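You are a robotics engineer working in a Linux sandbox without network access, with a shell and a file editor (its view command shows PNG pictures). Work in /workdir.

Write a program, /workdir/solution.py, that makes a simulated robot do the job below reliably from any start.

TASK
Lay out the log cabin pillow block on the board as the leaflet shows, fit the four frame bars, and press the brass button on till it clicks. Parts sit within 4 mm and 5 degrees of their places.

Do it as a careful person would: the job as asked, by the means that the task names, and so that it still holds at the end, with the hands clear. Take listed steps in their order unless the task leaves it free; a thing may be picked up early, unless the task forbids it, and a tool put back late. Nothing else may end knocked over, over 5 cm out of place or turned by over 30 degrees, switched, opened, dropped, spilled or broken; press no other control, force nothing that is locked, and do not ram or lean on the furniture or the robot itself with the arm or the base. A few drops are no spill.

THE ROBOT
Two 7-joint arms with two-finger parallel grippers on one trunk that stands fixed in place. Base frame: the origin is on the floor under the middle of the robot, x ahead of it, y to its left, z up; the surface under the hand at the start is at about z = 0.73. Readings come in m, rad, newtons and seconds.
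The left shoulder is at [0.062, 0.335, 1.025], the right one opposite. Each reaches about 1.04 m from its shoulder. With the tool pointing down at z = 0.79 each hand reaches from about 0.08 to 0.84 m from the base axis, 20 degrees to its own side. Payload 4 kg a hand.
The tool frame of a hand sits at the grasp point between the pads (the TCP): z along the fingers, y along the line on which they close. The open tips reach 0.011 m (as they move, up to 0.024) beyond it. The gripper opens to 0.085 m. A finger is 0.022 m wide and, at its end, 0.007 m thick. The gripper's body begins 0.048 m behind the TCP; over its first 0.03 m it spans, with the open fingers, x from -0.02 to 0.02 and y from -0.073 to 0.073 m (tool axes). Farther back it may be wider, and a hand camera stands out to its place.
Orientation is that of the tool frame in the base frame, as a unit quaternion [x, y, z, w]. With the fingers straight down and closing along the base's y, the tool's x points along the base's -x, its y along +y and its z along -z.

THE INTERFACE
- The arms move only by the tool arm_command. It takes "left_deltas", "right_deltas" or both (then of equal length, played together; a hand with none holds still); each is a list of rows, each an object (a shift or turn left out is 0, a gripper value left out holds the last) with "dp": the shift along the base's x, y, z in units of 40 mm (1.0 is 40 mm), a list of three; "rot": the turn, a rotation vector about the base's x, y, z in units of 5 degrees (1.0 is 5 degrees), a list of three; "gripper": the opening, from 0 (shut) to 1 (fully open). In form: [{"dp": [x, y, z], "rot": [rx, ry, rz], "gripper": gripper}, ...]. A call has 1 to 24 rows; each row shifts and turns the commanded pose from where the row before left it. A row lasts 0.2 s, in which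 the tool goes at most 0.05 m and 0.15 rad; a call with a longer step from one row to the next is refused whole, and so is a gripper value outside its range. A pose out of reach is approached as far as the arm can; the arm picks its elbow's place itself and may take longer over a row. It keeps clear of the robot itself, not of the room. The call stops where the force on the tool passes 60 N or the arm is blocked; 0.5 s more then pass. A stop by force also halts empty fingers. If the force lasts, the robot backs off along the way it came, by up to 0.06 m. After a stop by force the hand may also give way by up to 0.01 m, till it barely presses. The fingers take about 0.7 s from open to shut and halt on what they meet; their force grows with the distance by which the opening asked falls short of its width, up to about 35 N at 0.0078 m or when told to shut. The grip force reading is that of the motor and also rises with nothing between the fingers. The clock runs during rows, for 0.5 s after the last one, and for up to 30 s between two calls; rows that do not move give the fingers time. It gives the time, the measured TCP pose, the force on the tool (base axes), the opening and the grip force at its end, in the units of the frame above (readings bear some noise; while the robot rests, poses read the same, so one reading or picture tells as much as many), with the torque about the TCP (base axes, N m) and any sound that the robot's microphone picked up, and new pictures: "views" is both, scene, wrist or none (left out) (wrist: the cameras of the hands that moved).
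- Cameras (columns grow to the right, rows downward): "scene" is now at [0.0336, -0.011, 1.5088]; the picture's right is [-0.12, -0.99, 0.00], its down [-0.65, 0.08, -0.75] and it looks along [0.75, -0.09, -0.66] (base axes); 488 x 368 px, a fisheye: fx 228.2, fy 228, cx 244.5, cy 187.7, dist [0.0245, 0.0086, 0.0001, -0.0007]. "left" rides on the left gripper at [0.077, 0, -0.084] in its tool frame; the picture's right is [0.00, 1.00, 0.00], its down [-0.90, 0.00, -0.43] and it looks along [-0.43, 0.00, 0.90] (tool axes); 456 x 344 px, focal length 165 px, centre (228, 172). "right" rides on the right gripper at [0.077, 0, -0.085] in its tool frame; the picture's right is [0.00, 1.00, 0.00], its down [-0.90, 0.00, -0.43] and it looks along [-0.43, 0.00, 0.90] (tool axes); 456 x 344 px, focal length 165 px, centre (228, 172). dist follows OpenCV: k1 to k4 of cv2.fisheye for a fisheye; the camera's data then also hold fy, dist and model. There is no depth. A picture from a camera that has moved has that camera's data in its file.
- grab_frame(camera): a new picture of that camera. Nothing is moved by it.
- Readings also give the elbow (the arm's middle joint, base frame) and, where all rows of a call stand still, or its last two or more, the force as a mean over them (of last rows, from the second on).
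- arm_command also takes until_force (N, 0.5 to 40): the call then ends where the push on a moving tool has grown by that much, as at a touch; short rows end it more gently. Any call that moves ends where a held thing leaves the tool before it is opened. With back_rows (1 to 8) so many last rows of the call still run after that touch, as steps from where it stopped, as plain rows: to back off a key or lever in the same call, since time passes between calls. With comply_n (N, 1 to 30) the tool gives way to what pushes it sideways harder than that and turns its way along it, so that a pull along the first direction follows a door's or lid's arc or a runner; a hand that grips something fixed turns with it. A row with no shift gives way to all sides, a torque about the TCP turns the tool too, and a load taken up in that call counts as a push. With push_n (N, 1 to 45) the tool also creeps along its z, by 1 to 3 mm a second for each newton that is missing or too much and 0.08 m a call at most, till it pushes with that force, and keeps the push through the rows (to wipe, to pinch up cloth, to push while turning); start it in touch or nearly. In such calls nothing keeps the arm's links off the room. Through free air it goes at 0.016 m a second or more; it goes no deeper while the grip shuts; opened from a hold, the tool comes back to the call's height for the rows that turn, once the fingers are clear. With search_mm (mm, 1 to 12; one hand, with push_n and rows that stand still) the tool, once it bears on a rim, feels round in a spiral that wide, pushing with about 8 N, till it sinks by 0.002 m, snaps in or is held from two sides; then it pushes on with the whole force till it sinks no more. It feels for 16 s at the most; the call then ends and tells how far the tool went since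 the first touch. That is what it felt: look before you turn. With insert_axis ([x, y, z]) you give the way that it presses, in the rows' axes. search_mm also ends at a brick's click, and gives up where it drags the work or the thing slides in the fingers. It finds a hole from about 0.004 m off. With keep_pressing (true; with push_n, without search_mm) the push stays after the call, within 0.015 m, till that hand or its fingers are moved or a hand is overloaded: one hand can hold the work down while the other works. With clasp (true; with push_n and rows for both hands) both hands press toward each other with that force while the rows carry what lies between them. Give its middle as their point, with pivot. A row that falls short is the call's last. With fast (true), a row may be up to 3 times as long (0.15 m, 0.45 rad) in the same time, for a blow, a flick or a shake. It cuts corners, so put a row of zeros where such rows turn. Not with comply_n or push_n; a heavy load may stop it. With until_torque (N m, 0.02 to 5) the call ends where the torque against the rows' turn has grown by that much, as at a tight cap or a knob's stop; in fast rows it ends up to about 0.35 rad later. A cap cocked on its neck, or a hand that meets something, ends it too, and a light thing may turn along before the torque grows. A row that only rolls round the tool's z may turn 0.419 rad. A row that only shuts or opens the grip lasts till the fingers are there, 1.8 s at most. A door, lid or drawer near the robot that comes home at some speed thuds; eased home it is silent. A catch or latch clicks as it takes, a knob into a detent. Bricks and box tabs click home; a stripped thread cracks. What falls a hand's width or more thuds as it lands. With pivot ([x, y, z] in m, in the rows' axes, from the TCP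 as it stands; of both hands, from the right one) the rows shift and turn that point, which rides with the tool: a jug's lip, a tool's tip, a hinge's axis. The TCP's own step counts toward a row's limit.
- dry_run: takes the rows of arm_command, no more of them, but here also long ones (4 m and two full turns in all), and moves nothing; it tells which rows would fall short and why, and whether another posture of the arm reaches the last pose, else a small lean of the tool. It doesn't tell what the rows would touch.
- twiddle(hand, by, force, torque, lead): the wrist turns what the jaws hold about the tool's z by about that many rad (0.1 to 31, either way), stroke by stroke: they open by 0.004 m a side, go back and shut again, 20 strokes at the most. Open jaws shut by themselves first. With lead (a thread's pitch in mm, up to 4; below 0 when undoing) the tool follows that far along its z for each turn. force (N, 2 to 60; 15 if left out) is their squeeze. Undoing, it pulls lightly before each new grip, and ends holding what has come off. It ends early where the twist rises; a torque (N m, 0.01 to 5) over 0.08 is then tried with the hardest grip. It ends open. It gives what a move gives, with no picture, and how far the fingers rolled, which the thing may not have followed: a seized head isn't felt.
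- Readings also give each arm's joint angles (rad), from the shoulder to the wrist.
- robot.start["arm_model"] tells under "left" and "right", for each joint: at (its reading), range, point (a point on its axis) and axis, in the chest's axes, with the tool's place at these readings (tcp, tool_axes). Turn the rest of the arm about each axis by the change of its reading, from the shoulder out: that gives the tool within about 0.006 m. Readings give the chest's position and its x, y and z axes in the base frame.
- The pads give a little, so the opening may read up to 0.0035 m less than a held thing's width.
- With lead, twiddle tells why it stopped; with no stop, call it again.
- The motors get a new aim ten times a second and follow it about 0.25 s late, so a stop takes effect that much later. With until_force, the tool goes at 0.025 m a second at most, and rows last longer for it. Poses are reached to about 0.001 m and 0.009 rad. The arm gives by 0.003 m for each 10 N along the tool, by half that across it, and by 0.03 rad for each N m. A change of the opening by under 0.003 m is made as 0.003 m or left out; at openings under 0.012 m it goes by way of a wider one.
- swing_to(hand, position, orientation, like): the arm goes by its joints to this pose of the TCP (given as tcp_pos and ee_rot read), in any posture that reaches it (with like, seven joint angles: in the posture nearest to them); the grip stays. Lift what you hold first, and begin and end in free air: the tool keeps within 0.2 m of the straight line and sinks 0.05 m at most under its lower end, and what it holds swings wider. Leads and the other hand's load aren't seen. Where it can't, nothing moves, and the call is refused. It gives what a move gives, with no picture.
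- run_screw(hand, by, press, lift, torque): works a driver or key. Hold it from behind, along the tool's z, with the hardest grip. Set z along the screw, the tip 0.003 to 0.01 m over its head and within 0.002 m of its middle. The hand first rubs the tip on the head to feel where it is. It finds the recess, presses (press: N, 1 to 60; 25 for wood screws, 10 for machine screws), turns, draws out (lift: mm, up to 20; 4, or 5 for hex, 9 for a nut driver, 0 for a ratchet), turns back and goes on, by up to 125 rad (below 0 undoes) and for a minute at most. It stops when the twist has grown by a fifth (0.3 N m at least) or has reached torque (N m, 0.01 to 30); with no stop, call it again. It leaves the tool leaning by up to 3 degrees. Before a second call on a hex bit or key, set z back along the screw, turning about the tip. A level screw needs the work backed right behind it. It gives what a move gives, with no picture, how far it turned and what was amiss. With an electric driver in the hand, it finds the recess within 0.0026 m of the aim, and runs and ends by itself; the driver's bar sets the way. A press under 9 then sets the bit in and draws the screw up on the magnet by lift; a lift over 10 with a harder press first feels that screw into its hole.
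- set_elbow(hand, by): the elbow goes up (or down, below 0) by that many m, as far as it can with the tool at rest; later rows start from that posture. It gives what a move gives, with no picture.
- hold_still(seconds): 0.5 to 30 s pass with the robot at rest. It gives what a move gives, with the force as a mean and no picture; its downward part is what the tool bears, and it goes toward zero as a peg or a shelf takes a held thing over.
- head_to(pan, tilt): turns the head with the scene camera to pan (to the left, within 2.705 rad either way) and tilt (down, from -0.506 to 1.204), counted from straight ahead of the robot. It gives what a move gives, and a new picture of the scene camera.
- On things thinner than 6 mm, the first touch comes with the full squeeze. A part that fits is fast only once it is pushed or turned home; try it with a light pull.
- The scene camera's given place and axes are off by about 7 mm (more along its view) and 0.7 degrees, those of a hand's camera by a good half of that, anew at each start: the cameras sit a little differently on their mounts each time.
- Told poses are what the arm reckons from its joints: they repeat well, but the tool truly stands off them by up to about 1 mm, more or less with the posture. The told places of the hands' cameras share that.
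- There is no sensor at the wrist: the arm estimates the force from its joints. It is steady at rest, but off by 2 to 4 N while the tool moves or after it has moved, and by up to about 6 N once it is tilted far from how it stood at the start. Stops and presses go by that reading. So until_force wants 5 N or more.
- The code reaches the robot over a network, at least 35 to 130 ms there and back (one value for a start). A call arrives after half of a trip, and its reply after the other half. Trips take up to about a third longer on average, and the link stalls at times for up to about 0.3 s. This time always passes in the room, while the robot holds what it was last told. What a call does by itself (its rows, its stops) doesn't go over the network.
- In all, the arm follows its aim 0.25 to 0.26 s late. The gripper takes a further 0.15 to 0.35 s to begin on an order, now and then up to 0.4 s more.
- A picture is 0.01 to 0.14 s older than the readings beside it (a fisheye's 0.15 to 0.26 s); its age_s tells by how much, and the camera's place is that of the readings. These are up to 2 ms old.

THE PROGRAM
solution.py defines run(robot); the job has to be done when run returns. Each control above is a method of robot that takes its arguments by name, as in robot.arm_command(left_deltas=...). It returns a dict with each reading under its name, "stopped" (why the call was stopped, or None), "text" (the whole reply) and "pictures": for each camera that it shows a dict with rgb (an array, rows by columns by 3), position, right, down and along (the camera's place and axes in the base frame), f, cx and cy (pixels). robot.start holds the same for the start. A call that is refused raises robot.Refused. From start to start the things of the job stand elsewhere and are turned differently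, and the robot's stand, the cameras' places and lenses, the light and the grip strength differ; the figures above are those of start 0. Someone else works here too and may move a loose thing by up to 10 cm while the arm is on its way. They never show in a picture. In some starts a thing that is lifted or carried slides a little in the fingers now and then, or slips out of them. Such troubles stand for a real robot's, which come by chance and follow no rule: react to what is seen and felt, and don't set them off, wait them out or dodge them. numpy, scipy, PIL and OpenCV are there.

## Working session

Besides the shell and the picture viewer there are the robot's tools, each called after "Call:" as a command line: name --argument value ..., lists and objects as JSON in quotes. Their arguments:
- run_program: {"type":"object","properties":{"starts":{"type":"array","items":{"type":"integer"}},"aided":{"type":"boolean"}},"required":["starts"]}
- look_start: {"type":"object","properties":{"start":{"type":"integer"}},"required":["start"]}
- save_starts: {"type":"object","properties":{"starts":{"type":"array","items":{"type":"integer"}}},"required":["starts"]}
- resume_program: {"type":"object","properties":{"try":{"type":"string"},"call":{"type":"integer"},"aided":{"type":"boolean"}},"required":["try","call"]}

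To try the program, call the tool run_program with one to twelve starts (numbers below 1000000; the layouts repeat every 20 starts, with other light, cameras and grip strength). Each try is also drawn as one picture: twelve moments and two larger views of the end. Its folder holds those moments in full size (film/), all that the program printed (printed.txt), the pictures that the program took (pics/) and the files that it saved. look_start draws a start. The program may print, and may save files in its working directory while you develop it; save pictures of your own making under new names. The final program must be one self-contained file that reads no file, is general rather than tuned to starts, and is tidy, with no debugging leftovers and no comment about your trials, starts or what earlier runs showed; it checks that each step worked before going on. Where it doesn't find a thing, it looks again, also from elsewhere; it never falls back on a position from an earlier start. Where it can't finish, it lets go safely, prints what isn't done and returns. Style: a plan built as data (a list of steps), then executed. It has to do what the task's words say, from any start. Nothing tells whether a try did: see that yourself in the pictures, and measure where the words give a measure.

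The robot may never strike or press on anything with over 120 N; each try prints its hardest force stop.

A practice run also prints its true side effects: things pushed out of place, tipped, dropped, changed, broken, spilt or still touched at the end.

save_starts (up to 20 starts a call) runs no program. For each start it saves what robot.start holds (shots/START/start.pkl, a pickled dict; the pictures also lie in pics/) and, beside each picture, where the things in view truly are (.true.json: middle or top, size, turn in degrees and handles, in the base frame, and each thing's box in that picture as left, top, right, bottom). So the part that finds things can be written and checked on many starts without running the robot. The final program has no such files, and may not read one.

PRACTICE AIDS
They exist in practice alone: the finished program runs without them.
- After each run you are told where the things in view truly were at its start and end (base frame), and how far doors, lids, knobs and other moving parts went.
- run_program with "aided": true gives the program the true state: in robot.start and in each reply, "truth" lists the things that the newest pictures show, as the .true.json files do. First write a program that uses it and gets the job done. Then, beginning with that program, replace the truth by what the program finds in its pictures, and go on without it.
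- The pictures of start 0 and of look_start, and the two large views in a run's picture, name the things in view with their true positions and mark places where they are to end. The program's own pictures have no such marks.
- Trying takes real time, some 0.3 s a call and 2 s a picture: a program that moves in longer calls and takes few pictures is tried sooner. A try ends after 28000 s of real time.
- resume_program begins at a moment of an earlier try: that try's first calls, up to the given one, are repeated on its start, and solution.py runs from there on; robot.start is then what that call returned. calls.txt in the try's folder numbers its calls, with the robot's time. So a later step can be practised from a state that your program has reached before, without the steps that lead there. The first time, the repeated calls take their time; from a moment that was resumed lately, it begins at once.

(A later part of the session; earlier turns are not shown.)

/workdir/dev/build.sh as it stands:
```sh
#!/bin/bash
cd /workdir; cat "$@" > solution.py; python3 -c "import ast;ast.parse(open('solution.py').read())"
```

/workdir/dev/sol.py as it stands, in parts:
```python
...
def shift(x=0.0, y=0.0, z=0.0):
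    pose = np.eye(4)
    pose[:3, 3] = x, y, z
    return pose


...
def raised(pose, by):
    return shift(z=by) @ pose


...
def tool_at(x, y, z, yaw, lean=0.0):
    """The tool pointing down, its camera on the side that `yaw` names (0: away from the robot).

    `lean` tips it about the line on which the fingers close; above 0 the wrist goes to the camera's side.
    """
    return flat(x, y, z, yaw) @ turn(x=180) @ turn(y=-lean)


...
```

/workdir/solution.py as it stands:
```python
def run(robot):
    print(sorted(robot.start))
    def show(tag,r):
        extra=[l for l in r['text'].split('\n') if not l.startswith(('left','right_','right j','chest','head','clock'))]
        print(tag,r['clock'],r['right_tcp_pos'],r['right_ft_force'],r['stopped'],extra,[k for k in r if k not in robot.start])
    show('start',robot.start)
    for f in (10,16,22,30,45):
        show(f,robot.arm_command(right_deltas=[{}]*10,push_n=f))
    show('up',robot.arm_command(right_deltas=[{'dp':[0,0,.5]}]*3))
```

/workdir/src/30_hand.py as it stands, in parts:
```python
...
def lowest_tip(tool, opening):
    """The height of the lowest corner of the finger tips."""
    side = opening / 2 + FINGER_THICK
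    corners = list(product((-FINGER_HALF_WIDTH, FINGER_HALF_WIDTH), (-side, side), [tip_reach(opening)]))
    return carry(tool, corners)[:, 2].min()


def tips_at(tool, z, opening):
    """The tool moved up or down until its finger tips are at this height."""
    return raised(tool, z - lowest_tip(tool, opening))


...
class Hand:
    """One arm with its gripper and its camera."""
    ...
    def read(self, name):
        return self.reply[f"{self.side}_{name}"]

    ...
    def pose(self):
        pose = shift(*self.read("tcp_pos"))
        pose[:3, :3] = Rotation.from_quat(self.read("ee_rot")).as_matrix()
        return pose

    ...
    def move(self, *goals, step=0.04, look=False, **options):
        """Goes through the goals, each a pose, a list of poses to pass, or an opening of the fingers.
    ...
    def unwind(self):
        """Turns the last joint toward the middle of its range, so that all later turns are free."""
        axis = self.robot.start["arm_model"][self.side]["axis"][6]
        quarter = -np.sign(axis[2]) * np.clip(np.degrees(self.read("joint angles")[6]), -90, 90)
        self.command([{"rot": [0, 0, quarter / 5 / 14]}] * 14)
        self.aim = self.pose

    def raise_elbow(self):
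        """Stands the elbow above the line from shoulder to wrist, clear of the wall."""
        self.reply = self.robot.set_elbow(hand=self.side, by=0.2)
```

View /workdir/dev/t.png

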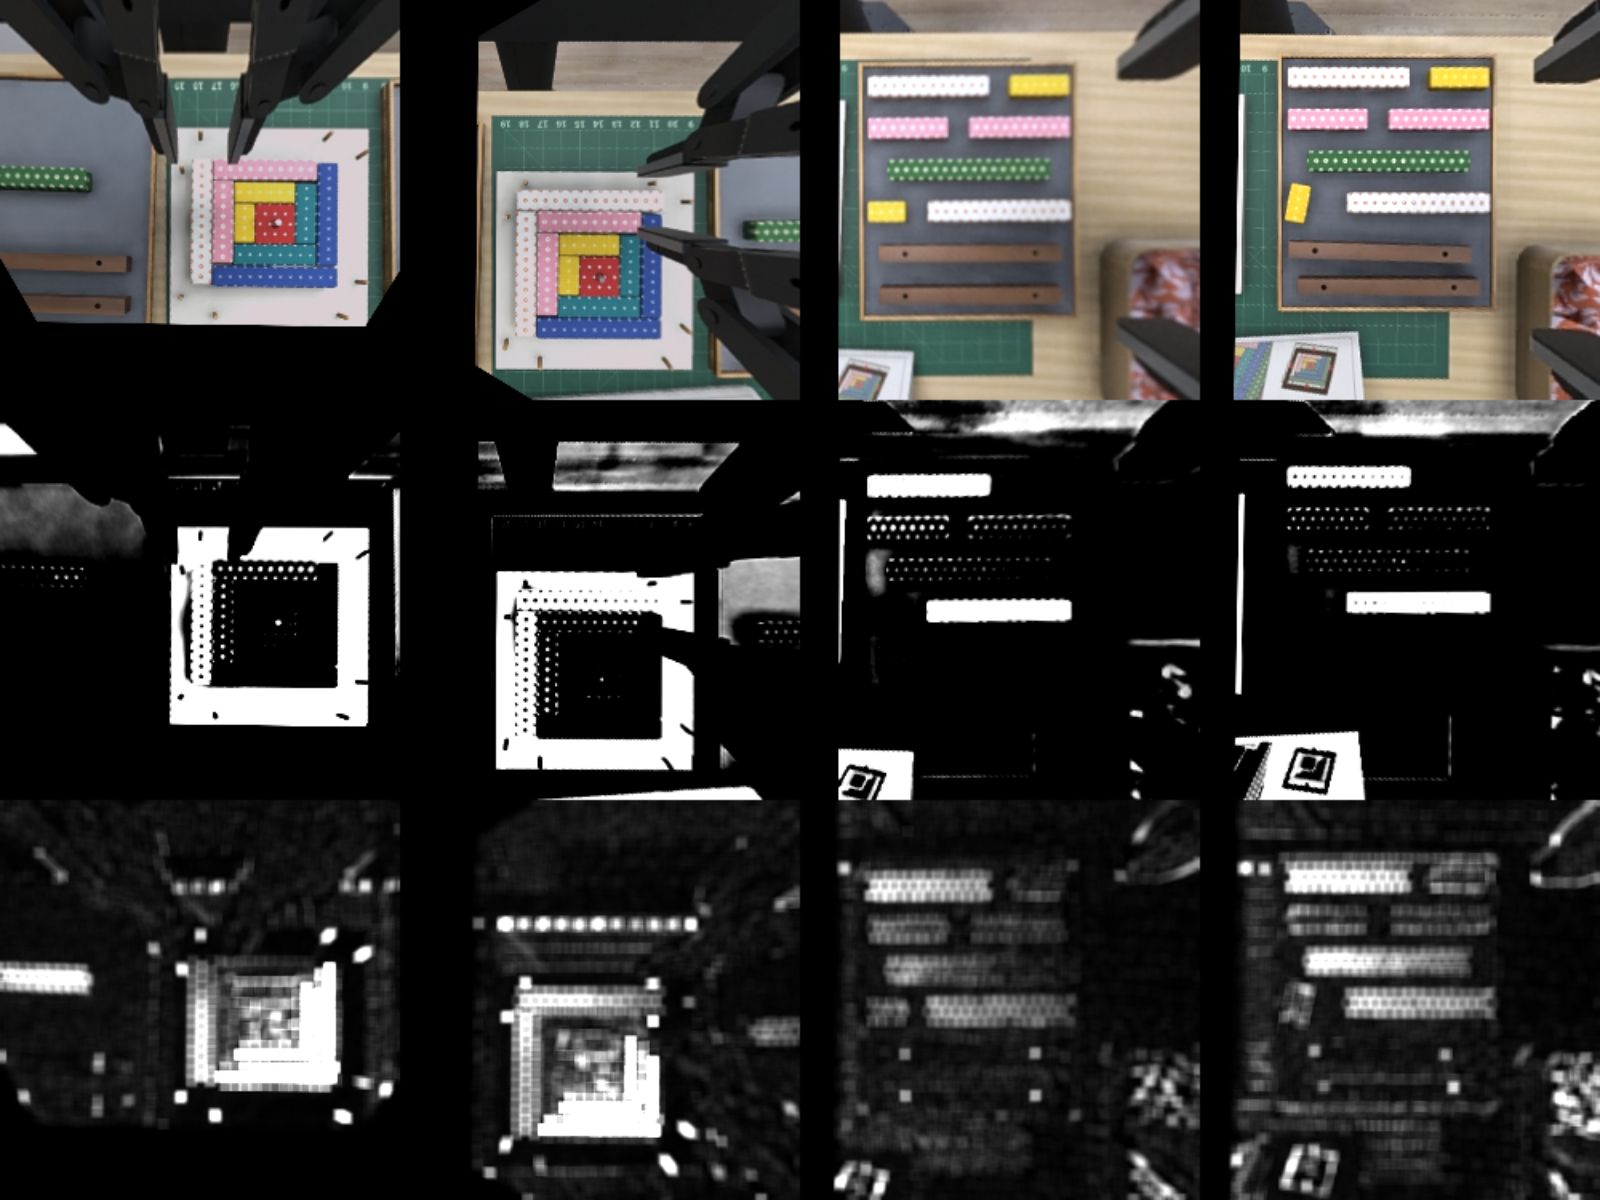

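```bash
cd /workdir; cat > dev/e2.py <<'E'


def run(robot):
    h=Hand(robot,'right');T=robot.start['truth']
    h.unwind();h.raise_elbow()
    def truth(k):
        h.go(raised(h.aim,0.08),look=True)
        return [(t['centre'],t['yaw']) for t in h.reply['truth'] if t['size']==T[k]['size'] and t['name']==T[k]['name']]
    bx,by=T[0]['centre'][:2]
    def down(x,y,yaw,z0=0.765,op=0.0):
        g=tips_at(tool_at(x,y,0,yaw),z0,op);h.go(raised(g,0.06),op,g);h.move(raised(g,-0.04),step=0.002,until_force=7);return lowest_tip(h.pose,op)
    print('board',down(bx-0.05,by-0.05,0));h.go(raised(h.aim,0.05))
    print('rim',down(0.45,by-0.128-0.036,90));h.go(raised(h.aim,0.05))
    g=tips_at(tool_at(bx-0.128-0.012,by-0.02,0,90),0.735,0);h.go(raised(g,0.06),g)
    h.move(shift(0.012)@g,step=0.002,until_force=15);print('push',h.pose[:3,3]-g[:3,3],h.reply['stopped'],h.read('ft_force'));h.go(g);print(truth(0))
    c=T[11]['centre'] if T[11]['centre'][1]<by else T[12]['centre'];print(c)
    print('strip',down(c[0],c[1],0,0.762,0.06));h.move(shift(0.008,0,-0.001)@h.aim,step=0.002);print(h.read('ft_force'));print(truth(12))
E
dev/build.sh src/[0-6]*.py dev/e2.py
```

```text
(no output)
```

Call:
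run_program --starts '[1]' --aided true

```text
start 1: the program ran to its end; ended at 42 s after 16 calls; force stops 0; side effects: none; picture: runs/011_start1/film.png
truly, at the start (base frame, m): patchwork board middle [0.522, 0.102, 0.748], turned -90.0 degrees; middle patch middle [0.37, -0.089, 0.745], turned -92.0 degrees; short calico strip middle [0.522, 0.297, 0.745], turned -89.0 degrees; long calico strip middle [0.364, 0.486, 0.745], turned -89.0 degrees; short calico strip middle [0.358, -0.204, 0.745], turned -92.0 degrees; long calico strip middle [0.517, -0.113, 0.745], turned -92.0 degrees; short calico strip middle [0.417, 0.323, 0.745], turned -89.0 degrees; long calico strip middle [0.416, 0.462, 0.745], turned -89.0 degrees; short calico strip middle [0.512, -0.252, 0.745], turned -92.0 degrees; long calico strip middle [0.409, -0.236, 0.745], turned -92.0 degrees; short calico strip middle [0.365, 0.348, 0.745], turned -89.0 degrees; long calico strip middle [0.52, 0.437, 0.745], turned -89.0 degrees; short calico strip middle [0.461, -0.217, 0.745], turned -92.0 degrees; long calico strip middle [0.469, 0.399, 0.745], turned -89.0 degrees; frame bar middle [0.573, 0.4, 0.746], turned -89.0 degrees; frame bar middle [0.566, -0.191, 0.746], turned -92.0 degrees
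truly, at the end (base frame, m): patchwork board middle [0.526, 0.102, 0.748], turned -90.0 degrees; middle patch middle [0.37, -0.089, 0.745], turned -92.0 degrees; short calico strip middle [0.522, 0.297, 0.745], turned -89.0 degrees; long calico strip middle [0.364, 0.486, 0.745], turned -89.0 degrees; short calico strip middle [0.358, -0.204, 0.745], turned -92.0 degrees; long calico strip middle [0.517, -0.113, 0.745], turned -92.0 degrees; short calico strip middle [0.417, 0.323, 0.745], turned -89.0 degrees; long calico strip middle [0.416, 0.462, 0.745], turned -89.0 degrees; short calico strip middle [0.512, -0.252, 0.745], turned -92.0 degrees; long calico strip middle [0.409, -0.236, 0.745], turned -92.0 degrees; short calico strip middle [0.365, 0.348, 0.745], turned -89.0 degrees; long calico strip middle [0.52, 0.437, 0.745], turned -89.0 degrees; short calico strip middle [0.468, -0.217, 0.745], turned -92.0 degrees; long calico strip middle [0.469, 0.399, 0.745], turned -89.0 degrees; frame bar middle [0.573, 0.4, 0.746], turned -89.0 degrees; frame bar middle [0.566, -0.191, 0.746], turned -92.0 degrees
board 0.7422496956016398
rim 0.7420382359386826
push [0.0108     0.0003     0.00176365] None [-2.9, 1.8, 3.9]
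[([0.526, 0.102, 0.748], -90.0)]
[0.461, -0.217, 0.745]
strip 0.7534807727854402
[-2.1, 0.2, 1.8]
[([0.468, -0.217, 0.745], -92.0)]
```

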